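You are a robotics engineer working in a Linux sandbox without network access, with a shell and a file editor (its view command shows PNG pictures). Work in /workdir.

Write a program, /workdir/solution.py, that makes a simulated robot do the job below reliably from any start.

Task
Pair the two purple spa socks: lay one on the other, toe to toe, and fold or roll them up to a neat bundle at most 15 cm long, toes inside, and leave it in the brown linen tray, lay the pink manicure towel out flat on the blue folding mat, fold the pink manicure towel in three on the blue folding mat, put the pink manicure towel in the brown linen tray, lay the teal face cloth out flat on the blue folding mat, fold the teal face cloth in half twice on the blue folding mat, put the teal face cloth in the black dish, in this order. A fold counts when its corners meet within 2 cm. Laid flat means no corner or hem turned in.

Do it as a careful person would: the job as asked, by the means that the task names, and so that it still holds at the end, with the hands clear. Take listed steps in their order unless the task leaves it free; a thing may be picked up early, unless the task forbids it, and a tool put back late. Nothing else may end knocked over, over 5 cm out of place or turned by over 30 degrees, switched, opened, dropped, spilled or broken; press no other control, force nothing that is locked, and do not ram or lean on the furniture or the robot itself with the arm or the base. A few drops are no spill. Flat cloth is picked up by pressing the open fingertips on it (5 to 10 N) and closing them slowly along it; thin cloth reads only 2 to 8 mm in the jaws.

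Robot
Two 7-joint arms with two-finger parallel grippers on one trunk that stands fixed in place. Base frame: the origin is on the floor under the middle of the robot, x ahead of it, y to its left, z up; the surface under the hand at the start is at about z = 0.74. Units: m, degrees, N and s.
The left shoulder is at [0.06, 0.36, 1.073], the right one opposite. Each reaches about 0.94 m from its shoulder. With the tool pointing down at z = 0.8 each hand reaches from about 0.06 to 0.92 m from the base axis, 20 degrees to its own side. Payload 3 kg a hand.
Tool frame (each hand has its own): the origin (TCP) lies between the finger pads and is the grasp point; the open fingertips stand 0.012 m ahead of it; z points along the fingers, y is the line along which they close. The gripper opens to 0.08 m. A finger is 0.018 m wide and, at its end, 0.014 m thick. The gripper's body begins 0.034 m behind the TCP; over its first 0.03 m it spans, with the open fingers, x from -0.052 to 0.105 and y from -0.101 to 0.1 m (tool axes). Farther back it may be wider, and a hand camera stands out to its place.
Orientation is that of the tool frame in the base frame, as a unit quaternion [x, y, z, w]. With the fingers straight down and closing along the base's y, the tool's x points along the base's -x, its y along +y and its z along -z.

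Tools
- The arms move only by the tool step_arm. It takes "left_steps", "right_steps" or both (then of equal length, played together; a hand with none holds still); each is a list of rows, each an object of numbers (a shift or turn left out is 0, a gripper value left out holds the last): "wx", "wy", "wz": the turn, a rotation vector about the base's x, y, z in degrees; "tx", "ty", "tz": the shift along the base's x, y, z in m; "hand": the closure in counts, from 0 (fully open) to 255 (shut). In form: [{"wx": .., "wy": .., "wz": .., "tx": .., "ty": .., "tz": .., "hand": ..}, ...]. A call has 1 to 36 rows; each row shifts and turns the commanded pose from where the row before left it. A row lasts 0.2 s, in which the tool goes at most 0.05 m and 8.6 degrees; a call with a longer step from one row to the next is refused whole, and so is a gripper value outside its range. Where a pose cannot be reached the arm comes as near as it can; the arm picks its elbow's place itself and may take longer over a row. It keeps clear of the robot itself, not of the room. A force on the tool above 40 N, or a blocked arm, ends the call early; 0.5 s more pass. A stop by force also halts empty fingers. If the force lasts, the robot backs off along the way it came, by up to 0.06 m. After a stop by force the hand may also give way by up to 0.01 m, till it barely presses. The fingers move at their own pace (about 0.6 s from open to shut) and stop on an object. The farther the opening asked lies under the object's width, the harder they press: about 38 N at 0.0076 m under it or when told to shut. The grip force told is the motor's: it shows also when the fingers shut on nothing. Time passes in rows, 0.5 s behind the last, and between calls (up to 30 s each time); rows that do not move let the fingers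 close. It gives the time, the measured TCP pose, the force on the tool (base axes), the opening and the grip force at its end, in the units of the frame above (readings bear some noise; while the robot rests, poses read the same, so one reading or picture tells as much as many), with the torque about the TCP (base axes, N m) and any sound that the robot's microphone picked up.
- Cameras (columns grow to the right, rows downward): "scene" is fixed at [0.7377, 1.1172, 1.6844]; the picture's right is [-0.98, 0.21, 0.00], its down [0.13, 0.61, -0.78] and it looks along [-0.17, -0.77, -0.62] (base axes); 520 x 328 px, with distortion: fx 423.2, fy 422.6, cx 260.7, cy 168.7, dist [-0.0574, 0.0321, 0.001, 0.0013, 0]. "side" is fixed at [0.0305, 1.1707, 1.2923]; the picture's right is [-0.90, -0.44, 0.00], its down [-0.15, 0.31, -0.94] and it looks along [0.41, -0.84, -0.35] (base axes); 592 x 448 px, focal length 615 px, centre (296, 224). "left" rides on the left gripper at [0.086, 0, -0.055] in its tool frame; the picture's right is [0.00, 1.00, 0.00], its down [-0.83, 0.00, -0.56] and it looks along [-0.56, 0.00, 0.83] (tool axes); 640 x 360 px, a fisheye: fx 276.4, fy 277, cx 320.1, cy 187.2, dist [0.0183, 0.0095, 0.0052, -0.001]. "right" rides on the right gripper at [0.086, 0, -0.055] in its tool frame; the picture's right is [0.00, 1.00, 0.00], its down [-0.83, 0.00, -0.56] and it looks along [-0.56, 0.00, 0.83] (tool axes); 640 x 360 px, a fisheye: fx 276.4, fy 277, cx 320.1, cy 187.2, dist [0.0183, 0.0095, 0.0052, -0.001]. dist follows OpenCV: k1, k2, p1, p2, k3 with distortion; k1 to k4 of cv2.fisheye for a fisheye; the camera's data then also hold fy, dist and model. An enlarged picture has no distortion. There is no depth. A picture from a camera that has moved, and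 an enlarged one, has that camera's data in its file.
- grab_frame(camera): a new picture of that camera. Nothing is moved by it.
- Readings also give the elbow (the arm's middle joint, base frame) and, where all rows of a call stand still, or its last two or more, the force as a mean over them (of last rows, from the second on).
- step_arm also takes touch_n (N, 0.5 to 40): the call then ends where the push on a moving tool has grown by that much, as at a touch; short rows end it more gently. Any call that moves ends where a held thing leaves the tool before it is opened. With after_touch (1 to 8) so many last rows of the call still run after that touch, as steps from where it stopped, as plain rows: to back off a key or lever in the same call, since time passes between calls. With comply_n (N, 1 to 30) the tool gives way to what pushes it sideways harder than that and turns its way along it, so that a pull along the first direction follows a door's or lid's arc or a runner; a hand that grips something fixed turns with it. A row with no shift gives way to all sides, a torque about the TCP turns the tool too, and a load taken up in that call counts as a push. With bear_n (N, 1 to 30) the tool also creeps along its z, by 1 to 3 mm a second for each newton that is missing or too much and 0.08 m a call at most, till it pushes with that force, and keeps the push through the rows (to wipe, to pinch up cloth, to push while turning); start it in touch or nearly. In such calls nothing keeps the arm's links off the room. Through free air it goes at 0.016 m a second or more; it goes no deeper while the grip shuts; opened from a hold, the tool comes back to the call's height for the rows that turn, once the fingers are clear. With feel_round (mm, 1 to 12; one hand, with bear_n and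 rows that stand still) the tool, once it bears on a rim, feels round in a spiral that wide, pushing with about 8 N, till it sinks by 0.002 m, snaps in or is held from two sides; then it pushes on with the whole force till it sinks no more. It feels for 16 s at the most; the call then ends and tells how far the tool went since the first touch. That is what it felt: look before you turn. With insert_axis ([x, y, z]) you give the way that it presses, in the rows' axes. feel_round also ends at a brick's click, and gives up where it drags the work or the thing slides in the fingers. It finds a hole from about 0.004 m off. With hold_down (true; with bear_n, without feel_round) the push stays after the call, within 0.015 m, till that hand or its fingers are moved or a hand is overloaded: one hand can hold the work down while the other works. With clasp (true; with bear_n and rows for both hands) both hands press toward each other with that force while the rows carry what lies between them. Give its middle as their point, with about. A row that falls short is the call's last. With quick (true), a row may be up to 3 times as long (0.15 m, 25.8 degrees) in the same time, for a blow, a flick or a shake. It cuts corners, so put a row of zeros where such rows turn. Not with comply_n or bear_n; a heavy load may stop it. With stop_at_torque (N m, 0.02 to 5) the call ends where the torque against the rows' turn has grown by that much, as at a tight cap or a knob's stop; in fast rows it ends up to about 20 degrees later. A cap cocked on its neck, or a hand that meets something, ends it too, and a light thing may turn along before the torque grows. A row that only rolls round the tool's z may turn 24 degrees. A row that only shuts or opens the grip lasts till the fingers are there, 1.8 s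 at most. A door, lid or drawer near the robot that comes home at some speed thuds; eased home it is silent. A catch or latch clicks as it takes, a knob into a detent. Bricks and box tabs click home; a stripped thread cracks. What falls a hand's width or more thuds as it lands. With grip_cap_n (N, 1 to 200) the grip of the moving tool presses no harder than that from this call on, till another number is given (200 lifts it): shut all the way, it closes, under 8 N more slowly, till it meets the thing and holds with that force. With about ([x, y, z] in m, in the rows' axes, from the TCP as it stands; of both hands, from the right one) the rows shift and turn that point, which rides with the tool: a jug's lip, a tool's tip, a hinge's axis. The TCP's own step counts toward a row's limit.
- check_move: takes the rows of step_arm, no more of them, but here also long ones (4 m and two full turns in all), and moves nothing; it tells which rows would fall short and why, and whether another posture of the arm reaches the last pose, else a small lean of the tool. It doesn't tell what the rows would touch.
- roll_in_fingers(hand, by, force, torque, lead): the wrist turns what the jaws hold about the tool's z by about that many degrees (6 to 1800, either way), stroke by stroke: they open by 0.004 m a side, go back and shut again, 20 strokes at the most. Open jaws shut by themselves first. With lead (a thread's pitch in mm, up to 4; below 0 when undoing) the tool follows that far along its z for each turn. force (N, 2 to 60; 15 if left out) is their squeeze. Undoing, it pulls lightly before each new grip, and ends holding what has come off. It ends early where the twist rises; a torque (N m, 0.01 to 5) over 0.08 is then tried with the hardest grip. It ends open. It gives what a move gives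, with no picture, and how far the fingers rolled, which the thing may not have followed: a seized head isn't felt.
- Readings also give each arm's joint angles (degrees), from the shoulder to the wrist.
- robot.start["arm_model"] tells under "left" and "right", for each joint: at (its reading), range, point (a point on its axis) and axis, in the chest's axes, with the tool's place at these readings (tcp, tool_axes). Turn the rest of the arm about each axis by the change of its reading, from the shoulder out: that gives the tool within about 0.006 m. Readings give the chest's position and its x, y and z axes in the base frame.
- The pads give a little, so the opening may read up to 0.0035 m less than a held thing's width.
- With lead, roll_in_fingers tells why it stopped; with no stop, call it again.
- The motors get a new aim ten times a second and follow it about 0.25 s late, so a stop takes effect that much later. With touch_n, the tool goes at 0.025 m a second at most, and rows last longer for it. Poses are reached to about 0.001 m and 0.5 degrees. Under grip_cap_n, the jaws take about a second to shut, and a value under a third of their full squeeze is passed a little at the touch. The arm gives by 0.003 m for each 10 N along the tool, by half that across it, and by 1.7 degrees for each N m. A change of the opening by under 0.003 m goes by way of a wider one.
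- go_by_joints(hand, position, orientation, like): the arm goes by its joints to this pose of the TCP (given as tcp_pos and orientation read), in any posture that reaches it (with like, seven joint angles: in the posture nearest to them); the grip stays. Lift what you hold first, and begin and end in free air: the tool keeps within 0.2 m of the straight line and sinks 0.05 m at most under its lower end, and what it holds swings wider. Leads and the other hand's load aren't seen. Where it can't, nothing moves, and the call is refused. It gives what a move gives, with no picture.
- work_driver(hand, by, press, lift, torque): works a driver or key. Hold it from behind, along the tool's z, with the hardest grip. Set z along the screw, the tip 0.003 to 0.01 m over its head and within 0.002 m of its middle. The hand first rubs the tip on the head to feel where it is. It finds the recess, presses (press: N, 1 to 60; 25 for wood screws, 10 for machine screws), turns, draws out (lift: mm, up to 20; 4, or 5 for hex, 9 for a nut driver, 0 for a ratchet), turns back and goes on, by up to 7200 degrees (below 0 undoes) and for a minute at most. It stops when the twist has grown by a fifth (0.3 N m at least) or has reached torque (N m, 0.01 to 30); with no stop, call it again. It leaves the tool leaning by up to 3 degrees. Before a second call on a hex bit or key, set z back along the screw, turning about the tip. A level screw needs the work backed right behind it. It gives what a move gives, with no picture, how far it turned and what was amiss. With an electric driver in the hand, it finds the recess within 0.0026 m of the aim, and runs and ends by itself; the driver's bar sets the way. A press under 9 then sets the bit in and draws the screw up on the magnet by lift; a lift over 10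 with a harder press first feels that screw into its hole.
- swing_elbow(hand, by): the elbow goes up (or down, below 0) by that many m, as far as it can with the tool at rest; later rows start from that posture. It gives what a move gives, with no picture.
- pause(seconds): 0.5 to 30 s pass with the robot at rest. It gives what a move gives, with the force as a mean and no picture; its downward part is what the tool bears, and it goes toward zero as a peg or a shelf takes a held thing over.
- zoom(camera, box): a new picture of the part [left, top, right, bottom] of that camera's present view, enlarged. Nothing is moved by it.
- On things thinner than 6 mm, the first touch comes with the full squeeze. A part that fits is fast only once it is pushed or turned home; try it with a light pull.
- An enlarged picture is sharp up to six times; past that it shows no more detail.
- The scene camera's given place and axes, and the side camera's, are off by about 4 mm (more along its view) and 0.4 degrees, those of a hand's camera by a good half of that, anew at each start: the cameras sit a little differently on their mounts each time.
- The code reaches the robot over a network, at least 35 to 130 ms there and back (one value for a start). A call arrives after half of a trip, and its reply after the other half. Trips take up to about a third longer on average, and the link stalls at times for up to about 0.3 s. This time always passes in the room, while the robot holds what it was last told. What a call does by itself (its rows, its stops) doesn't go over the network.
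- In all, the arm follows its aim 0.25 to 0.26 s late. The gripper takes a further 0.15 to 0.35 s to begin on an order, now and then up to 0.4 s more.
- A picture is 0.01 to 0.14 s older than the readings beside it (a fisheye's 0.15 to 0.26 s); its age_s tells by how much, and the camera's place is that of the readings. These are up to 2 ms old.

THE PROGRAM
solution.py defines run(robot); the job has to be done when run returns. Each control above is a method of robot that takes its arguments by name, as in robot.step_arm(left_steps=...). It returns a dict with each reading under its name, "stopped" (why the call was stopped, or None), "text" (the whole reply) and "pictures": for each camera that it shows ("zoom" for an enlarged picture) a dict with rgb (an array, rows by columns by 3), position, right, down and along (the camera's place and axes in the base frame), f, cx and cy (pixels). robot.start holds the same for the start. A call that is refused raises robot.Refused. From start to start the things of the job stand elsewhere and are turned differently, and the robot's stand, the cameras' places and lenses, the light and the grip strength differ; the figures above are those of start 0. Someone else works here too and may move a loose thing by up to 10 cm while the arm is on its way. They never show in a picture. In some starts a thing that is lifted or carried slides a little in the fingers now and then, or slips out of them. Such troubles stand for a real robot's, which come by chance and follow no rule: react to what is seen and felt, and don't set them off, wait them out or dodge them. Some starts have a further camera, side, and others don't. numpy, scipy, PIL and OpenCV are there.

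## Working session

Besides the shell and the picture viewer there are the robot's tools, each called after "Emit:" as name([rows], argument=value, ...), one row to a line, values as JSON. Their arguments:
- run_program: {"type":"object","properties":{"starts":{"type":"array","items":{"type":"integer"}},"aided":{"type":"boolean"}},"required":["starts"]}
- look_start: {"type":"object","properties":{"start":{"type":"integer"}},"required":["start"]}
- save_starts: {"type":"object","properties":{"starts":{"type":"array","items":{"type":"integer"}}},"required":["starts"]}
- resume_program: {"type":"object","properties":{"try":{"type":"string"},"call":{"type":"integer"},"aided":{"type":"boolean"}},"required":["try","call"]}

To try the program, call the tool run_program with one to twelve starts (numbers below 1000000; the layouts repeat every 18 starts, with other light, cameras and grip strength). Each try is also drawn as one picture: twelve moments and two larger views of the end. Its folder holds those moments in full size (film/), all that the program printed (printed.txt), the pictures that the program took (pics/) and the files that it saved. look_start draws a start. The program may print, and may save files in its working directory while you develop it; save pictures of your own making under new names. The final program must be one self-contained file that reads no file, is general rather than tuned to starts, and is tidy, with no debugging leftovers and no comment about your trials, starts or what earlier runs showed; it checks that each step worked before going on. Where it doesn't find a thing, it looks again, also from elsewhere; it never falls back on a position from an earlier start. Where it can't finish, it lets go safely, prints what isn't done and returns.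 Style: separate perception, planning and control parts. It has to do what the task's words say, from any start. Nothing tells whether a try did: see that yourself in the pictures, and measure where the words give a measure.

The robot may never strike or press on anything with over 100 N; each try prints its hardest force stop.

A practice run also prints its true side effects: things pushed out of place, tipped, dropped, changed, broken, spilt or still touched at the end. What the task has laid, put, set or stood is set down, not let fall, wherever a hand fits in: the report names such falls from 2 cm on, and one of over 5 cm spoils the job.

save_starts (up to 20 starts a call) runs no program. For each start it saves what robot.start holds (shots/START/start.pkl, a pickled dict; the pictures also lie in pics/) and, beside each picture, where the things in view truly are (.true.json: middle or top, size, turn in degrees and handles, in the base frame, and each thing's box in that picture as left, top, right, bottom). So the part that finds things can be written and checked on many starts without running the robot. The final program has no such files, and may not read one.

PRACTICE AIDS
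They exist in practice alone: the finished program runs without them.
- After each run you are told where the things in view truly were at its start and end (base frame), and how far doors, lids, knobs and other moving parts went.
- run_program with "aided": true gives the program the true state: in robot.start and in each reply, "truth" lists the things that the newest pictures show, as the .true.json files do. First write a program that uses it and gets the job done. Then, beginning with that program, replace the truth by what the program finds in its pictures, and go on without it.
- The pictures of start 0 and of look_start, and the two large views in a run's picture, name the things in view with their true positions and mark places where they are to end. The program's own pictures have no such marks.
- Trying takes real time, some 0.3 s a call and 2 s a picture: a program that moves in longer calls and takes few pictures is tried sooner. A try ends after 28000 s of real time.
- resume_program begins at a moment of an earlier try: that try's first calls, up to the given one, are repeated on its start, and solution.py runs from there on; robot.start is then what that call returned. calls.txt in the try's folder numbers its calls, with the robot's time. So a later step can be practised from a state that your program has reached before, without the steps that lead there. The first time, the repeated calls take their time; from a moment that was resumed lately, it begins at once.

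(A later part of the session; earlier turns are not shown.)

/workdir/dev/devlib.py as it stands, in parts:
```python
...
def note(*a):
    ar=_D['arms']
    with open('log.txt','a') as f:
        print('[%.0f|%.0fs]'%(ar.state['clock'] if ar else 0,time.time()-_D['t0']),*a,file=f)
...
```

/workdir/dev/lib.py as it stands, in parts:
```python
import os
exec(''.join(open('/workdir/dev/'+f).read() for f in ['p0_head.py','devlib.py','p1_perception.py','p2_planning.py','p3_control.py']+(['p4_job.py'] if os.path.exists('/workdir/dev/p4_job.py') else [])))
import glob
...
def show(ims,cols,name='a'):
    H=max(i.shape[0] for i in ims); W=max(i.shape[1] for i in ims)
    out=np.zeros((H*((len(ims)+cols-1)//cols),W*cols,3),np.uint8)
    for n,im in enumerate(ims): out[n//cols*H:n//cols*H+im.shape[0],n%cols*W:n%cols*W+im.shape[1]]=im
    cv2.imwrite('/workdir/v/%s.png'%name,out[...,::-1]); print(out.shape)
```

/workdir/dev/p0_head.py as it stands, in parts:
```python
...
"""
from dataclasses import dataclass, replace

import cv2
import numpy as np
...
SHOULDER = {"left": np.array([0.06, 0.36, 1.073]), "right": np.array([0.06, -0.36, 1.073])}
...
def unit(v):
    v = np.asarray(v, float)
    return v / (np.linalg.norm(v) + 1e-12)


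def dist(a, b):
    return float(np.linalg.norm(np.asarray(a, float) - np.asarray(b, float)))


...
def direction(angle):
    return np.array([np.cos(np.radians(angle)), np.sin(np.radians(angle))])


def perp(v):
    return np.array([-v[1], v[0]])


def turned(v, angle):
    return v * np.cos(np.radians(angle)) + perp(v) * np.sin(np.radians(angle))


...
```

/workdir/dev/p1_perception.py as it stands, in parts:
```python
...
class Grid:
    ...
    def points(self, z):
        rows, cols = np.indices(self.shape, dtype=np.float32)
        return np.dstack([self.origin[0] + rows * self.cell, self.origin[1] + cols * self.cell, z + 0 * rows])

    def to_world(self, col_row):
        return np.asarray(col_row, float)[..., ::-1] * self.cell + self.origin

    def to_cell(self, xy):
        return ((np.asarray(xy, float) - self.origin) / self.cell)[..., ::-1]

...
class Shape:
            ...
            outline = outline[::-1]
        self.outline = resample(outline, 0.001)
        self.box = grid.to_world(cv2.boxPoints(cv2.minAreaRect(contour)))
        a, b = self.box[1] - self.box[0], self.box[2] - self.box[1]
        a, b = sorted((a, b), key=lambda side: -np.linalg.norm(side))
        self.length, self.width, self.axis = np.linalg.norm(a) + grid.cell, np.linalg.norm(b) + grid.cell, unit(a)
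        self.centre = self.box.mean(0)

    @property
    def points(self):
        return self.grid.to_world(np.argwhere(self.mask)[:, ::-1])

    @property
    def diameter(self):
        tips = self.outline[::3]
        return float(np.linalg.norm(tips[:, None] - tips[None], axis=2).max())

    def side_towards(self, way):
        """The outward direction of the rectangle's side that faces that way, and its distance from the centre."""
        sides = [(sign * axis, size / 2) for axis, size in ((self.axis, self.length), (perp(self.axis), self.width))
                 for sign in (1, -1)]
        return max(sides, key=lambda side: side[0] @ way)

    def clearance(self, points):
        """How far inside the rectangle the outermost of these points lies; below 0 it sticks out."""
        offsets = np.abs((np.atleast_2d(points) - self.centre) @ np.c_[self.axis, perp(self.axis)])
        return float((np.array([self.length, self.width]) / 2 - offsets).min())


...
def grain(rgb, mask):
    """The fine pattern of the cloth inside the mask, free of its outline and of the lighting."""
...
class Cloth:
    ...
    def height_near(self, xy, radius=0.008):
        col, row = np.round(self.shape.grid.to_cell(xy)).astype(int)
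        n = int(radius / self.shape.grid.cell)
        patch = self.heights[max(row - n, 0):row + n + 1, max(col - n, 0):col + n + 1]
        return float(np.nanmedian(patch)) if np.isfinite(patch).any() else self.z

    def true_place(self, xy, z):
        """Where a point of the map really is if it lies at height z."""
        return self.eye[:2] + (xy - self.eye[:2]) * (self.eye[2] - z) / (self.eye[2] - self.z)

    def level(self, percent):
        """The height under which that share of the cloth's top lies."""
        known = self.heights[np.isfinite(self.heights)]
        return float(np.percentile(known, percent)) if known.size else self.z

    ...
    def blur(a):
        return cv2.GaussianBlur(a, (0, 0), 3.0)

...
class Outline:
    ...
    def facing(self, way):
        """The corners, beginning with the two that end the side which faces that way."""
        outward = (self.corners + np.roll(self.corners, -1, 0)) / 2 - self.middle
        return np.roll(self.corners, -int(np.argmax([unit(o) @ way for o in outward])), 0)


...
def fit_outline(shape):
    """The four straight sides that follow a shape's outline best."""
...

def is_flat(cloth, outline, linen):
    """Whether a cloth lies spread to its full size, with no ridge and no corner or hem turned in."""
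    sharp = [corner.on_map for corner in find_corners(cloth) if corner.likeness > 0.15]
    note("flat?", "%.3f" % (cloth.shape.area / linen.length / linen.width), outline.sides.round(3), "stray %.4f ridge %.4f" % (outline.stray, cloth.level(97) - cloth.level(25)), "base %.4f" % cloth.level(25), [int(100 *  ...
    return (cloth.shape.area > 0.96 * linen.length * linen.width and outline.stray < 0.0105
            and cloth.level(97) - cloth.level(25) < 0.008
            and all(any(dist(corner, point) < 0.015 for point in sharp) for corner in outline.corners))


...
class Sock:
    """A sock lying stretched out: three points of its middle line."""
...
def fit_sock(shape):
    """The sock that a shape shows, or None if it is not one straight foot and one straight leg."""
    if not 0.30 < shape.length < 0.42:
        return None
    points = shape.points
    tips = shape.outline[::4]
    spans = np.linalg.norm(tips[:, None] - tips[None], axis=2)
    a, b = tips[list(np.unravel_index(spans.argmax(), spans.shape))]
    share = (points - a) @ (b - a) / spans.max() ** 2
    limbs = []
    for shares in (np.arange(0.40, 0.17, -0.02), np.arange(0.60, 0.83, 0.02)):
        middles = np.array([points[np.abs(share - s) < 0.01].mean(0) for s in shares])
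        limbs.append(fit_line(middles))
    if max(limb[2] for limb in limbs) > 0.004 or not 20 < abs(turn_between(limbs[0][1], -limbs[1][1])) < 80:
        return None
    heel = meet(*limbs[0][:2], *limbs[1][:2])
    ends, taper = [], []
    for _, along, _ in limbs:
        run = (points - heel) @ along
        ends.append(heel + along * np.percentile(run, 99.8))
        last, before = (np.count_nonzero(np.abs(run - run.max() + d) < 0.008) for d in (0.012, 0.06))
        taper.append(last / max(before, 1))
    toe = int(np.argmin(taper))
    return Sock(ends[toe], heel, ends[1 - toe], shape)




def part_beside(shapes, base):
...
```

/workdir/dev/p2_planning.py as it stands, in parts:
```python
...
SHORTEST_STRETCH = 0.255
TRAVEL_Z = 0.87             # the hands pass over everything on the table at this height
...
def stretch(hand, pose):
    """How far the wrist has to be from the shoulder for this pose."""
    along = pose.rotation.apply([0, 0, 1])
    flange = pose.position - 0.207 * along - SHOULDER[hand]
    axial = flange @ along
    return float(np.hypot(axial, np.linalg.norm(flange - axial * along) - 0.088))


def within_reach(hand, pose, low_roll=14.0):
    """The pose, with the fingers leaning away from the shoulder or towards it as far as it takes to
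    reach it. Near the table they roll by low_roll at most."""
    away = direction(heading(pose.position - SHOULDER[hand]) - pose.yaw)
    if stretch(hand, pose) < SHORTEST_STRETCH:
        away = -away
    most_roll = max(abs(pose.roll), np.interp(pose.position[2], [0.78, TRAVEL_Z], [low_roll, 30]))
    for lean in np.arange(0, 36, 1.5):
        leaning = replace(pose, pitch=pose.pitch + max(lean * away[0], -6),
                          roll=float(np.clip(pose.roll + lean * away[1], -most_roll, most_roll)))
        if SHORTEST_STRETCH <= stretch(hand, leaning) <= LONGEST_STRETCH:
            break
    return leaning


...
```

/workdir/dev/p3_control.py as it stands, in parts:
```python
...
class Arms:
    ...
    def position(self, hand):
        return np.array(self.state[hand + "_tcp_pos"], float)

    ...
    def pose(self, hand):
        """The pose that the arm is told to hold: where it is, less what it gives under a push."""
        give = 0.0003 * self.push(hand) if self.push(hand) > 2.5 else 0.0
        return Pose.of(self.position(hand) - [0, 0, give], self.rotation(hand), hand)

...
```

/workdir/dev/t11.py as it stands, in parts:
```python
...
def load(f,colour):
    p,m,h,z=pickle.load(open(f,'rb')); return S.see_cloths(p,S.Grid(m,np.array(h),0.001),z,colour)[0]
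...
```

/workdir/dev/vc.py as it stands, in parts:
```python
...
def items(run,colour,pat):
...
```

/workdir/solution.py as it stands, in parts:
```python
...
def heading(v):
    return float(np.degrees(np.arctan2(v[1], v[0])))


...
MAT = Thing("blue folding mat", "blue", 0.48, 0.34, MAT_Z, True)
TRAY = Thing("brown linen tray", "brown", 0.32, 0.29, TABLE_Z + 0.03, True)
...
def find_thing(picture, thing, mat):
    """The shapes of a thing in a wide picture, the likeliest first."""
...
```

```bash
cd /workdir/runs; python3 - <<'EOF'
import glob,re
rows=[]
for run in sorted(glob.glob('014_*')):
    prev=None; tag=None; span=None
    for l in open(run+'/log.txt'):
        m=re.search(r'pic \d+ (pink|teal)_(\w+)',l)
        if m: col,tag=m.groups()
        m=re.search(r'laying ([\d.]+) (-?\d+) (.*)',l)
        if m: span=m.groups()
        m=re.search(r'flat\? ([\d.]+) .* stray ([\d.]+) ridge ([\d.]+) base [\d.]+ \[(.*)\]',l)
        if m and not (run.endswith('t4')):
            cur=(float(m[1]),min(float(m[2]),0.099),float(m[3]),sorted(map(int,m[4].split(',')))[::-1][:4] if m[4] else [])
            if prev and tag!='look': rows.append((tag,col,prev,cur,span if tag=='spread' else None))
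            prev=cur
fl=lambda c:c[0]>.96 and c[1]<.0105 and c[2]<.008
print('stroke')
for t,col,p,c,s in sorted(rows,key=lambda r:r[2][2]):
    if t=='stroked': print(col,p,'->',c[:3],'FLAT'*fl(c))
print('spread from good')
for t,col,p,c,s in sorted(rows,key=lambda r:r[2][0]):
    if t=='spread' and p[0]>0.72: print(col,p[:3],s,'->',c[:3],'FLAT'*fl(c))
print('low')
for t,col,p,c,s in sorted(rows,key=lambda r:(r[0],r[2][0])):
    if t!='stroked' and p[0]<=0.72: print(t[:3],col[0],p[0],p[3][:2],s and s[0],'->',c[0],c[3][:2],end=' | ')
EOF
```

```text
stroke
teal (0.951, 0.0067, 0.0052, [87, 81, 65, 49]) -> (0.974, 0.005, 0.0037) FLAT
pink (0.943, 0.0056, 0.0058, [94, 90, 90, 20]) -> (0.968, 0.0029, 0.0035) FLAT
pink (0.942, 0.0095, 0.0075, [95, 94, 43, 27]) -> (0.983, 0.0042, 0.0054) FLAT
teal (0.968, 0.0044, 0.0082, [90, 89, 80, 10]) -> (0.992, 0.0024, 0.0036) FLAT
teal (0.95, 0.0066, 0.0082, [94, 66, 65, 36]) -> (0.985, 0.0034, 0.003) FLAT
teal (0.96, 0.0076, 0.0099, [91, 89, 82, 14]) -> (0.992, 0.0029, 0.0033) FLAT
teal (0.97, 0.0069, 0.0101, [90, 88, 65, 51]) -> (1.005, 0.0052, 0.0039) FLAT
teal (0.899, 0.0096, 0.0189, [96, 88, 11, 1]) -> (0.96, 0.0105, 0.0107) 
teal (0.92, 0.011, 0.0194, [90, 83, 79, 2]) -> (0.964, 0.0074, 0.0118) 
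pink (0.873, 0.0138, 0.0201, [91, 89, 4, 1]) -> (0.932, 0.008, 0.0162) 
teal (0.905, 0.015, 0.0205, [91, 90, 88, 0]) -> (0.954, 0.0063, 0.0153) 
spread from good
teal (0.753, 0.0135, 0.0189) ('0.224', '-90', '[-1. -0.]') -> (0.95, 0.0066, 0.0082) 
teal (0.762, 0.0078, 0.0192) ('0.225', '-27', '[-1. -0.]') -> (0.974, 0.0041, 0.0048) FLAT
teal (0.767, 0.0074, 0.0194) ('0.179', '-127', '[-1. -0.]') -> (0.762, 0.0078, 0.0192) 
teal (0.775, 0.0223, 0.0203) ('0.23', '-32', '[-1. -0.]') -> (0.978, 0.0068, 0.0073) FLAT
teal (0.804, 0.0281, 0.0211) ('0.218', '-40', '[-1. -0.]') -> (0.975, 0.004, 0.0056) FLAT
pink (0.932, 0.008, 0.0162) ('0.224', '-149', '[-0.  1.]') -> (0.943, 0.0056, 0.0058) 
teal (0.954, 0.0063, 0.0153) ('0.227', '-27', '[-1. -0.]') -> (0.98, 0.0042, 0.0039) FLAT
teal (0.96, 0.0105, 0.0107) ('0.231', '-90', '[1. 0.]') -> (0.968, 0.0044, 0.0082) 
teal (0.964, 0.0074, 0.0118) ('0.233', '-90', '[-1. -0.]') -> (0.974, 0.0036, 0.0059) FLAT
low
plu t 0.256 [19, 12] None -> 0.45 [94, 75] | plu t 0.273 [34, 28] None -> 0.275 [34, 24] | plu t 0.275 [34, 24] None -> 0.482 [94, 42] | plu t 0.317 [50, 17] None -> 0.278 [91, 37] | spr t 0.237 [85, 34] 0.091 -> 0.31 [97, 60] | spr p 0.245 [88, 56] 0.157 -> 0.446 [49, 27] | spr t 0.27 [39, 32] 0.085 -> 0.304 [28, 11] | spr t 0.278 [91, 37] 0.11 -> 0.357 [96, 51] | spr t 0.3 [50, 49] 0.095 -> 0.344 [90, 89] | spr t 0.31 [97, 60] 0.146 -> 0.395 [66, 35] | spr t 0.313 [95, 28] 0.227 -> 0.445 [97, 38] | spr t 0.327 [64, 35] 0.196 -> 0.392 [30, 16] | spr t 0.332 [95, 36] 0.114 -> 0.461 [86, 8] | spr t 0.344 [90, 89] 0.095 -> 0.298 [35, 30] | spr t 0.344 [95, 43] 0.141 -> 0.52 [31, 3] | spr t 0.344 [70, 54] 0.244 -> 0.517 [42, 12] | spr t 0.347 [93, 53] 0.244 -> 0.558 [74, 34] | spr t 0.354 [96, 63] 0.143 -> 0.52 [95, 83] | spr p 0.374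 [27, 12] 0.365 -> 0.487 [90, 9] | spr t 0.378 [98, 96] 0.117 -> 0.45 [96, 89] | spr t 0.391 [98, 97] 0.243 -> 0.378 [98, 96] | spr t 0.395 [66, 35] 0.158 -> 0.317 [50, 17] | spr t 0.412 [79, 75] 0.218 -> 0.92 [90, 83] | spr t 0.414 [96, 25] 0.246 -> 0.636 [98, 93] | spr t 0.427 [57, 0] 0.246 -> 0.446 [90, 41] | spr t 0.445 [97, 38] 0.131 -> 0.519 [92, 79] | spr p 0.446 [49, 27] 0.228 -> 0.873 [91, 89] | spr t 0.446 [90, 41] 0.18 -> 0.775 [94, 78] | spr t 0.449 [91, 30] 0.243 -> 0.391 [98, 97] | spr t 0.45 [94, 75] 0.226 -> 0.533 [95, 92] | spr t 0.461 [86, 8] 0.243 -> 0.449 [91, 30] | spr t 0.48 [94, 68] 0.166 -> 0.804 [97, 96] | spr t 0.481 [90, 79] 0.214 -> 0.976 [92, 86] | spr t 0.482 [94, 42] 0.22 -> 0.753 [95, 84] | spr t 0.484 [97, 81] 0.096 -> 0.528 [96, 86] | spr p 0.487 [90, 9] 0.299 -> 0.72 [93, 72] | spr t 0.509 [57, 34] 0.118 -> 0.616 [94, 90] | spr t 0.519 [92, 79] 0.23 -> 0.963 [95, 91] | spr t 0.519 [84, 59] 0.15 -> 0.371 [27, 19] | spr t 0.52 [95, 83] 0.246 -> 0.427 [57, 0] | spr t 0.521 [78, 75] 0.225 -> 0.972 [94, 90] | spr t 0.522 [86, 52] 0.179 -> 0.767 [93, 83] | spr t 0.528 [96, 86] 0.224 -> 0.521 [78, 75] | spr t 0.533 [95, 92] 0.231 -> 0.97 [93, 86] | spr t 0.558 [74, 34] 0.219 -> 0.899 [96, 88] | spr t 0.558 [87, 18] 0.141 -> 0.575 [20, 12] | spr t 0.563 [90, 89] 0.197 -> 0.951 [87, 81] | spr t 0.572 [85, 18] 0.141 -> 0.558 [87, 18] | spr t 0.588 [91, 85] 0.213 -> 0.975 [98, 93] | spr t 0.59 [87, 84] 0.228 -> 0.97 [90, 88] | spr t 0.616 [94, 90] 0.091 -> 0.714 [91, 80] | spr t 0.635 [91, 58] 0.197 -> 0.96 [91, 89] | spr t 0.636 [98, 93] 0.226 -> 0.905 [91, 90] | spr t 0.714 [91, 80] 0.242 -> 0.59 [87, 84] | spr p 0.72 [93, 72] 0.215 -> 0.942 [95, 94] | unf p 0.263 [36, 35] None -> 0.374 [27, 12] | unf t 0.276 [30, 13] None -> 0.522 [86, 52] | unf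 t 0.298 [35, 30] None -> 0.327 [64, 35] | unf t 0.304 [28, 11] None -> 0.339 [88, 40] | unf t 0.339 [88, 40] None -> 0.484 [97, 81] | unf t 0.356 [98, 34] None -> 0.414 [99, 33] | unf t 0.357 [96, 51] None -> 0.48 [94, 68] | unf t 0.364 [99, 46] None -> 0.635 [91, 58] | unf t 0.368 [97, 41] None -> 0.414 [96, 25] | unf t 0.371 [27, 19] None -> 0.509 [57, 34] | unf t 0.386 [97, 35] None -> 0.481 [90, 79] | unf t 0.392 [30, 16] None -> 0.412 [79, 75] | unf t 0.414 [99, 33] None -> 0.588 [91, 85] | unf t 0.45 [96, 89] None -> 0.563 [90, 89] | unf t 0.491 [93, 9] None -> 0.572 [85, 18] | unf t 0.52 [31, 3] None -> 0.491 [93, 9] | unf t 0.575 [20, 12] None -> 0.519 [84, 59] | 
```

```bash
cd /workdir/runs; grep -n "STEP\|off place\|fold \|pinch\|TRUE pink\|displacement\|clearance\|stowed\|offset" 014_start2/log.txt | tail -24 | cut -c1-200; cd ../dev; python3 - <<'EOF'
import sys,glob,pickle,numpy as np
sys.path.insert(0,'/workdir'); import solution as S
from solution import *
for s in (2,0):
  mat=None
  for f in sorted(glob.glob('/workdir/runs/014_start%d/d*_wide.pkl'%s)):
    p=pickle.load(open(f,'rb'))
    if mat is None: mat=find_thing(p,MAT,None)[0]; print(mat.centre)
    t=find_thing(p,TRAY,mat)
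    if t: print(f[-14:],t[0].centre,round(heading(t[0].axis)),t[0].length.round(3),t[0].width.round(3),t[0].box[:,1].max().round(3))
EOF
awk '$1>283 && $1<345' /workdir/runs/014_start2/trace.txt | sed 's/lean [0-9.]* \[[^]]*\]//g' | cut -c1-130
```

```text
58:[218|1334s] pinch {'left': (0.7589, 0.0054, 21.1, 5.5), 'right': (0.7663, 0.0079, 18.6, 8.4)}
63:[240|1462s] TRUE pink [[[0.614, -0.216, 0.762], [0.645, 0.215, 0.749], [0.58, 0.184, 0.753], [0.419, -0.063, 0.746]]]
65:[255|1522s] pinch {'left': (0.763, 0.0065, 23.3, 6.7), 'right': (0.7596, 0.0075, 6.6, 8.1)}
68:[274|1618s] TRUE pink [[[0.359, -0.156, 0.746], [0.612, -0.133, 0.746], [0.458, 0.202, 0.749], [0.356, 0.181, 0.746]]]
70:[287|1660s] pinch {'left': (0.7605, 0.0071, 6.1, 7.1), 'right': (0.7602, 0.0045, 30.9, 8.4)}
73:[310|1750s] TRUE pink [[[0.368, -0.197, 0.746], [0.608, -0.196, 0.748], [0.618, 0.174, 0.746], [0.361, 0.168, 0.746]]]
76:[331|1779s] TRUE pink [[[0.362, -0.18, 0.746], [0.619, -0.168, 0.748], [0.614, 0.206, 0.746], [0.361, 0.196, 0.746]]]
78:[331|1779s] off place [-0.0013  0.0083] 0.030444516108398073
79:[331|1779s] STEP fold the pink manicure towel
80:[343|1806s] pinch {'left': (0.7603, 0.0073, 4.8, 9.8), 'right': (0.7603, 0.0067, 7.5, 8.2)}
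82:[357|1837s] TRUE pink [[[0.362, -0.18, 0.746], [0.619, -0.168, 0.748], [0.615, 0.077, 0.753], [0.361, 0.067, 0.746]]]
83:[357|1837s] fold [ 0.0072 -0.0004  0.0001  0.0007] stray 0.0037 top 0.7543 0.7607
84:[369|1870s] pinch {'left': (0.7606, 0.0088, 3.6, 5.1), 'right': (0.7607, 0.0056, 22.5, 6.9)}
87:[390|1908s] TRUE pink [[[0.364, -0.058, 0.746], [0.616, -0.048, 0.75], [0.616, 0.076, 0.75], [0.361, 0.067, 0.746]]]
88:[390|1908s] fold [0.0148 0.0032 0.0067 0.0038] stray 0.0035 top 0.7634 0.7749
89:[390|1908s] STEP put the pink manicure towel in the brown linen tray
90:[395|1915s] clearance -0.33214686250934033
91:[405|1945s] pinch {'right': (0.7647, 0.0084, 24.5, 5.6)}
92:[410|1969s] displacement brown [0.    0.006] gain 2.1
96:[422|2009s] pic 19 pink_stowed
97:[422|2009s] TRUE pink [[[0.56, -0.538, 0.767], [0.592, -0.284, 0.758], [0.471, -0.272, 0.754], [0.467, -0.527, 0.766]]]
98:[422|2009s] stowed [-0.0183 -0.0012  0.0001  0.001 ] stray 0.0051
99:[422|2010s] pic 20 stowed_s
100:[425|2015s] clearance 0.004547991194117529
[0.48   0.0165]
/d001_wide.pkl [ 0.4589 -0.3923] 91 0.324 0.293 -0.228
/d002_wide.pkl [ 0.4555 -0.3871] 91 0.33 0.291 -0.221
/d008_wide.pkl [ 0.458  -0.3939] 91 0.321 0.292 -0.232
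/d010_wide.pkl [ 0.4579 -0.3937] 91 0.321 0.292 -0.232
/d013_wide.pkl [ 0.4578 -0.3936] 91 0.32 0.292 -0.232
/d024_wide.pkl [ 0.456  -0.4125] 90 0.318 0.291 -0.255
/d027_wide.pkl [ 0.456  -0.4125] 90 0.318 0.291 -0.255
[ 0.4785 -0.0315]
/d001_wide.pkl [ 0.4676 -0.4928] 96 0.33 0.29 -0.315
/d008_wide.pkl [ 0.468  -0.4939] 96 0.32 0.29 -0.322
/d010_wide.pkl [ 0.4677 -0.4938] 96 0.32 0.29 -0.322
/d013_wide.pkl [ 0.4677 -0.4938] 96 0.319 0.29 -0.322
/d014_wide.pkl [ 0.4677 -0.4925] 96 0.33 0.289 -0.315
/d025_wide.pkl [ 0.4679 -0.4941] 96 0.321 0.29 -0.321
/d028_wide.pkl [ 0.4678 -0.4954] 96 0.324 0.29 -0.321
284.1 l [0.38, -0.13, 0.76, 4.81, 21.94, 0.47]  r [0.59, -0.12, 0.76, 185.12, 21.68, -0.51] 
286.0 l [0.38, -0.11, 0.76, 4.76, 22.04, 0.12]  r [0.59, -0.09, 0.76, 184.94, 21.55, -0.24] 
287.0 l [0.38, -0.11, 0.76, 4.88, 21.93, 0.1]  r [0.59, -0.09, 0.76, 184.85, 21.55, -0.34] 
289.4 l [0.42, 0.01, 0.94, -25.12, 22.43, -0.44]  r [0.61, -0.08, 0.94, 154.86, 22.25, 0.36] 
291.6 l [0.42, 0.01, 0.94, -25.15, 22.41, -0.32]  r [0.61, -0.08, 0.94, 154.86, 22.25, 0.36] 
294.2 l [0.38, 0.23, 1.12, -0.32, 21.79, -0.17]  r [0.6, 0.22, 1.12, 179.88, 16.17, -25.42] 
298.4 l [0.39, -0.15, 0.78, 0.23, 21.65, -17.72]  r [0.59, -0.15, 0.78, 179.88, 22.03, 18.07] 
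300.0 l [0.38, -0.2, 0.78, 0.17, 22.14, -17.61]  r [0.59, -0.2, 0.78, 179.93, 22.04, 17.83] 
301.0 l [0.38, -0.2, 0.78, 0.17, 22.03, -17.73]  r [0.59, -0.2, 0.78, 179.93, 22.04, 17.83] 
302.0 l [0.39, -0.2, 0.83, 0.17, 22.03, -17.73]  r [0.59, -0.2, 0.83, 179.93, 22.04, 17.83] 
307.8 l [0.54, 0.11, 1.09, 0.24, -22.01, 0.05]  r [0.42, -0.46, 1.08, 30.16, -0.13, 0.39] 
310.4 l [0.54, 0.02, 1.08, -0.34, -22.01, 0.05]  r [0.42, -0.46, 1.08, 30.13, -0.25, -0.05] 
317.0 l [0.59, 0.14, 0.82, -179.56, 22.15, 0.15]  r [0.39, 0.13, 0.83, 0.39, 22.15, -0.19] 
318.0 l [0.59, 0.13, 0.77, -179.35, 22.15, -0.36]  r [0.39, 0.13, 0.76, 0.85, 22.26, -0.17] 
319.7 l [0.58, 0.13, 0.76, -179.32, 21.9, -0.48]  r [0.39, 0.14, 0.76, 0.85, 22.26, -0.17] 
321.3 l [0.58, 0.17, 0.76, -179.35, 22.15, -0.36]  r [0.39, 0.17, 0.76, 1.0, 22.15, -0.31] 
322.4 l [0.58, 0.17, 0.82, -179.35, 22.01, -0.36]  r [0.39, 0.17, 0.82, 0.83, 22.26, -0.05] 
329.1 l [0.55, 0.13, 1.04, -0.12, -22.15, -0.02]  r [0.42, -0.46, 1.08, 30.02, -0.11, 0.03] 
330.9 l [0.55, 0.03, 1.04, 0.17, -22.15, 0.27]  r [0.42, -0.46, 1.08, 30.02, -0.11, 0.03] 
337.3 l [0.6, 0.18, 0.83, -177.94, 21.97, 2.64]  r [0.38, 0.17, 0.82, 1.96, 22.22, -2.84] 
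338.4 l [0.6, 0.18, 0.76, -178.04, 22.08, 3.12]  r [0.38, 0.17, 0.77, 2.01, 21.74, -3.19] 
340.2 l [0.6, 0.18, 0.76, -177.77, 21.86, 2.96]  r [0.38, 0.17, 0.76, 1.96, 21.63, -2.94] 
342.5 l [0.6, 0.16, 0.76, -177.65, 21.87, 2.93]  r [0.38, 0.15, 0.76, 1.94, 21.87, -3.41] 
343.4 l [0.6, 0.16, 0.76, -177.65, 21.87, 2.93]  r [0.38, 0.15, 0.76, 1.94, 21.87, -3.41] 
```

```bash
cd /workdir; python3 - <<'EOF'
import glob,re,cv2,numpy as np,json
for n in range(18):
    T={}
    for f in glob.glob('/workdir/shots/%d/pics/*.true.json'%n):
        j=json.load(open(f)); j=j if isinstance(j,list) else j.get('things',j)
        for t in j: T[t['name']]=t
    if n==0: print({k:list(t) for k,t in T.items()}); print([t for k,t in T.items() if 'dish' in k])
    g=lambda t:np.array([v for k,v in t.items() if re.search('middle|top|centre',k)][0])[:2]
    m=[t for k,t in T.items() if 'mat' in k][0]
    print(n,g(m),[(k[:10],(g(t)-g(m)).round(2).tolist(),[v for kk,v in t.items() if 'turn' in kk]) for k,t in T.items() if not re.search('mat|sock|towel|cloth',k)])
EOF
```

```text
{'brown linen tray': ['name', 'centre', 'size', 'yaw', 'tilt', 'foot_top_z', 'box'], 'purple spa sock': ['name', 'centre', 'corners', 'top_z', 'box'], 'pink manicure towel': ['name', 'centre', 'corners', 'top_z', 'box'], 'blue folding mat': ['name', 'top', 'size', 'yaw'], 'teal face cloth': ['name', 'centre', 'corners', 'top_z', 'box'], 'black dish': ['name', 'centre', 'size', 'yaw', 'tilt', 'foot_top_z', 'box']}
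[{'name': 'black dish', 'centre': [0.798, -0.37, 0.752], 'size': [0.2, 0.2, 0.025], 'yaw': 60.0, 'tilt': 0, 'foot_top_z': [0.74, 0.765], 'box': [50, 180, 126, 270]}]
0 [ 0.48 -0.03] [('brown line', [-0.01, -0.46], []), ('black dish', [0.32, -0.34], [])]
1 [ 0.43 -0.03] [('brown line', [-0.01, -0.42], []), ('black dish', [0.36, -0.3], [])]
2 [0.48 0.02] [('brown line', [-0.02, -0.41], []), ('black dish', [0.34, -0.37], [])]
3 [ 0.43 -0.13] [('brown line', [-0.01, -0.42], []), ('black dish', [0.35, -0.29], [])]
4 [ 0.43 -0.03] [('brown line', [-0.01, -0.42], []), ('black dish', [0.32, -0.34], [])]
5 [ 0.43 -0.03] [('brown line', [-0.01, -0.42], []), ('black dish', [0.32, -0.38], [])]
6 [ 0.43 -0.03] [('brown line', [-0.01, -0.42], []), ('black dish', [0.36, -0.35], [])]
7 [0.48 0.02] [('brown line', [-0.05, -0.43], []), ('black dish', [0.32, -0.36], [])]
8 [0.43 0.02] [('brown line', [-0.01, -0.42], []), ('black dish', [0.32, -0.28], [])]
9 [ 0.43 -0.03] [('brown line', [-0.01, -0.42], []), ('black dish', [0.3, -0.37], [])]
10 [0.43 0.02] [('brown line', [-0.03, -0.46], []), ('black dish', [0.29, -0.29], [])]
11 [ 0.43 -0.03] [('brown line', [-0.01, -0.42], []), ('black dish', [0.31, -0.3], [])]
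12 [ 0.43 -0.08] [('brown line', [-0.01, -0.42], []), ('black dish', [0.33, -0.38], [])]
13 [ 0.48 -0.08] [('brown line', [0.0, -0.47], []), ('black dish', [0.36, -0.35], [])]
14 [ 0.43 -0.03] [('brown line', [0.01, -0.42], []), ('black dish', [0.34, -0.41], [])]
15 [ 0.48 -0.08] [('brown line', [-0.01, -0.42], []), ('black dish', [0.36, -0.35], [])]
16 [ 0.48 -0.08] [('brown line', [-0.01, -0.42], []), ('black dish', [0.3, -0.28], [])]
17 [ 0.43 -0.08] [('brown line', [-0.01, -0.42], []), ('black dish', [0.31, -0.33], [])]
```

```bash
cd /workdir/dev && grep -h "displacement black" ../runs/014_*/log.txt | head; cp p1_perception.py old_p1.py; cp p2_planning.py old_p2.py; cp p3_control.py old_p3.py; cp p4_job.py old_p4.py; python3 - <<'EOF'
def sub(s,a,b):
    assert s.count(a)==1,(s.count(a),a); return s.replace(a,b)
# ---------------- perception
s=open('p1_perception.py').read()
s=sub(s,'''    @property
    def surface(self):''','''    @property
    def ridge(self):
        return self.level(97) - self.level(25)

    @property
    def is_measured(self):
        """Whether the two views agreed on most of the cloth."""
        return np.isfinite(self.heights).sum() > 0.5 * self.shape.mask.sum()

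    @cached_property
    def outline(self):
        """The four sides that follow the cloth best, at the height of its edge."""
        outline = fit_outline(self.shape)
        return replace(outline, corners=self.true_place(outline.corners, max(self.level(30) - 0.004, self.z)))

    @property
    def surface(self):''')
s=sub(s,'''def is_flat(cloth, outline, linen):
    """Whether a cloth lies spread to its full size, with no ridge and no corner or hem turned in."""
''','''def is_flat(cloth, linen):
    """Whether a cloth lies spread to its full size, with no ridge and no corner or hem turned in."""
    outline = cloth.outline
''')
s=sub(s,'''    return (cloth.shape.area > 0.96 * linen.length * linen.width and outline.stray < 0.0105
            and cloth.level(97) - cloth.level(25) < 0.008
            and all(any(dist(corner, point) < 0.015 for point in sharp) for corner in outline.corners))
''','''    return (cloth.shape.area > 0.96 * linen.area and outline.stray < 0.0105 and cloth.ridge < 0.008
            and all(any(dist(corner, point) < 0.015 for point in sharp) for corner in outline.corners))


class Weave:
    """The pattern of a cloth as it lay flat. It shows mirrored on a flap that is turned over,
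    which tells where the flap's corners lie even if no edge shows."""

    PATCH = 21      # half the side of the patch that is looked for, in cells

    def __init__(self, cloth):
        self.grid, self.outline, self.pattern = cloth.shape.grid, cloth.outline, grain(cloth.rgb, cloth.shape.mask)

    def flap_ends(self, cloth, way, share, guesses):
        """Where the ends of that share of the hem which faced that way lie now, or None if they don't show."""
        a, b = self.outline.facing(way)[:2]
        along, now_along = unit(b - a), unit(guesses[1] - guesses[0])
        mirror = np.c_[now_along, -perp(now_along)] @ np.array([along, perp(along)])
        ends = [self._find(cloth, end, 0.027 * (sign * along + perp(along)), mirror, guess)
                for end, sign, guess in zip((a, a + (b - a) * share), (1, -1), guesses)]
        return None if any(end is None for end in ends) else np.array(ends)

    def _find(self, cloth, point, inset, mirror, guess):
        """Where a point of the flat cloth lies now, told by the patch that far inside it."""
        grid, n = cloth.shape.grid, self.PATCH
        pattern, expected = grain(cloth.rgb, cloth.shape.mask), guess + mirror @ inset
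        scale = (cloth.eye[2] - cloth.z) / (cloth.eye[2] - cloth.height_near(expected, 0.02))
        offsets = (np.moveaxis(np.indices((2 * n + 1, 2 * n + 1)), 0, -1) - n) * grid.cell
        possible = ((np.linalg.norm(grid.points(0)[..., :2] - expected, axis=2) < 0.06)
                    & (cv2.blur(cloth.shape.mask.astype(np.float32), (2 * n, 2 * n)) > 0.8))[n:-n, n:-n]
        matches = []
        for angle in range(-15, 16, 3):
            warp = scale * np.c_[turned(mirror[:, 0], angle), turned(mirror[:, 1], angle)]
            cells = self.grid.to_cell(point + inset + offsets @ np.linalg.inv(warp).T).astype(np.float32)
            patch = cv2.remap(self.pattern, cells[..., 0], cells[..., 1], cv2.INTER_LINEAR)
            _, score, _, cell = cv2.minMaxLoc(cv2.matchTemplate(pattern, patch, cv2.TM_CCOEFF_NORMED) * possible)
            matches.append((score, grid.to_world(np.add(cell, n)), warp))
        score, place, warp = max(matches, key=lambda match: match[0])
        note("  weave %.2f" % score)  # DEV
        return cloth.true_place(place - warp @ inset, cloth.height_near(place, 0.015)) if score > 0.45 else None
''')
s=sub(s,'''    @property
    def diagonal(self):''','''    @property
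    def area(self):
        return self.length * self.width

    @property
    def diagonal(self):''')
s=s.replace('''    return Sock(ends[toe], heel, ends[1 - toe], shape)



''','''    return Sock(ends[toe], heel, ends[1 - toe], shape)

''')
open('p1_perception.py','w').write(s)
s=open('p0_head.py').read()
s=sub(s,"from dataclasses import dataclass, replace\n","from dataclasses import dataclass, replace\nfrom functools import cached_property\n")
open('p0_head.py','w').write(s)

# ---------------- planning
s=open('p2_planning.py').read()
s=sub(s,'''    reach it. Near the table they roll by low_roll at most."""
    away = direction(heading(pose.position - SHOULDER[hand]) - pose.yaw)
    if stretch(hand, pose) < SHORTEST_STRETCH:
        away = -away
    most_roll = max(abs(pose.roll), np.interp(pose.position[2], [0.78, TRAVEL_Z], [low_roll, 30]))
    for lean in np.arange(0, 36, 1.5):
        leaning = replace(pose, pitch=pose.pitch + max(lean * away[0], -6),
                          roll=float(np.clip(pose.roll + lean * away[1], -most_roll, most_roll)))
''','''    reach it. Near the table the roll changes by low_roll at most, and a hand that leans away from the
    other one keeps most of that lean."""
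    away, most_back = direction(heading(pose.position - SHOULDER[hand]) - pose.yaw), 6
    if stretch(hand, pose) < SHORTEST_STRETCH:
        away, most_back = -away, 6 if pose.pitch > 2 else 22
    most_roll, most_pitch = (np.interp(pose.position[2], [0.78, TRAVEL_Z], most) for most in ([low_roll, 30], [24, 45]))
    rolls = min(pose.roll, -most_roll if low_roll else 0), max(pose.roll, most_roll if low_roll else 0)
    for lean in np.arange(0, 50, 1.5):
        leaning = replace(pose, pitch=min(pose.pitch + max(lean * away[0], -most_back), max(pose.pitch, most_pitch)),
                          roll=float(np.clip(pose.roll + lean * away[1], *(rolls if low_roll else [pose.roll] * 2))))
''')
open('p2_planning.py','w').write(s)
EOF
sed -n '/^def within_reach/,/^def can_reach/p' p2_planning.py
```

```text
def within_reach(hand, pose, low_roll=14.0):
    """The pose, with the fingers leaning away from the shoulder or towards it as far as it takes to
    reach it. Near the table the roll changes by low_roll at most, and a hand that leans away from the
    other one keeps most of that lean."""
    away, most_back = direction(heading(pose.position - SHOULDER[hand]) - pose.yaw), 6
    if stretch(hand, pose) < SHORTEST_STRETCH:
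        away, most_back = -away, 6 if pose.pitch > 2 else 22
    most_roll, most_pitch = (np.interp(pose.position[2], [0.78, TRAVEL_Z], most) for most in ([low_roll, 30], [24, 45]))
    rolls = min(pose.roll, -most_roll if low_roll else 0), max(pose.roll, most_roll if low_roll else 0)
    for lean in np.arange(0, 50, 1.5):
        leaning = replace(pose, pitch=min(pose.pitch + max(lean * away[0], -most_back), max(pose.pitch, most_pitch)),
                          roll=float(np.clip(pose.roll + lean * away[1], *(rolls if low_roll else [pose.roll] * 2))))
        if SHORTEST_STRETCH <= stretch(hand, leaning) <= LONGEST_STRETCH:
            break
    return leaning


def can_reach(hand, pose):
```

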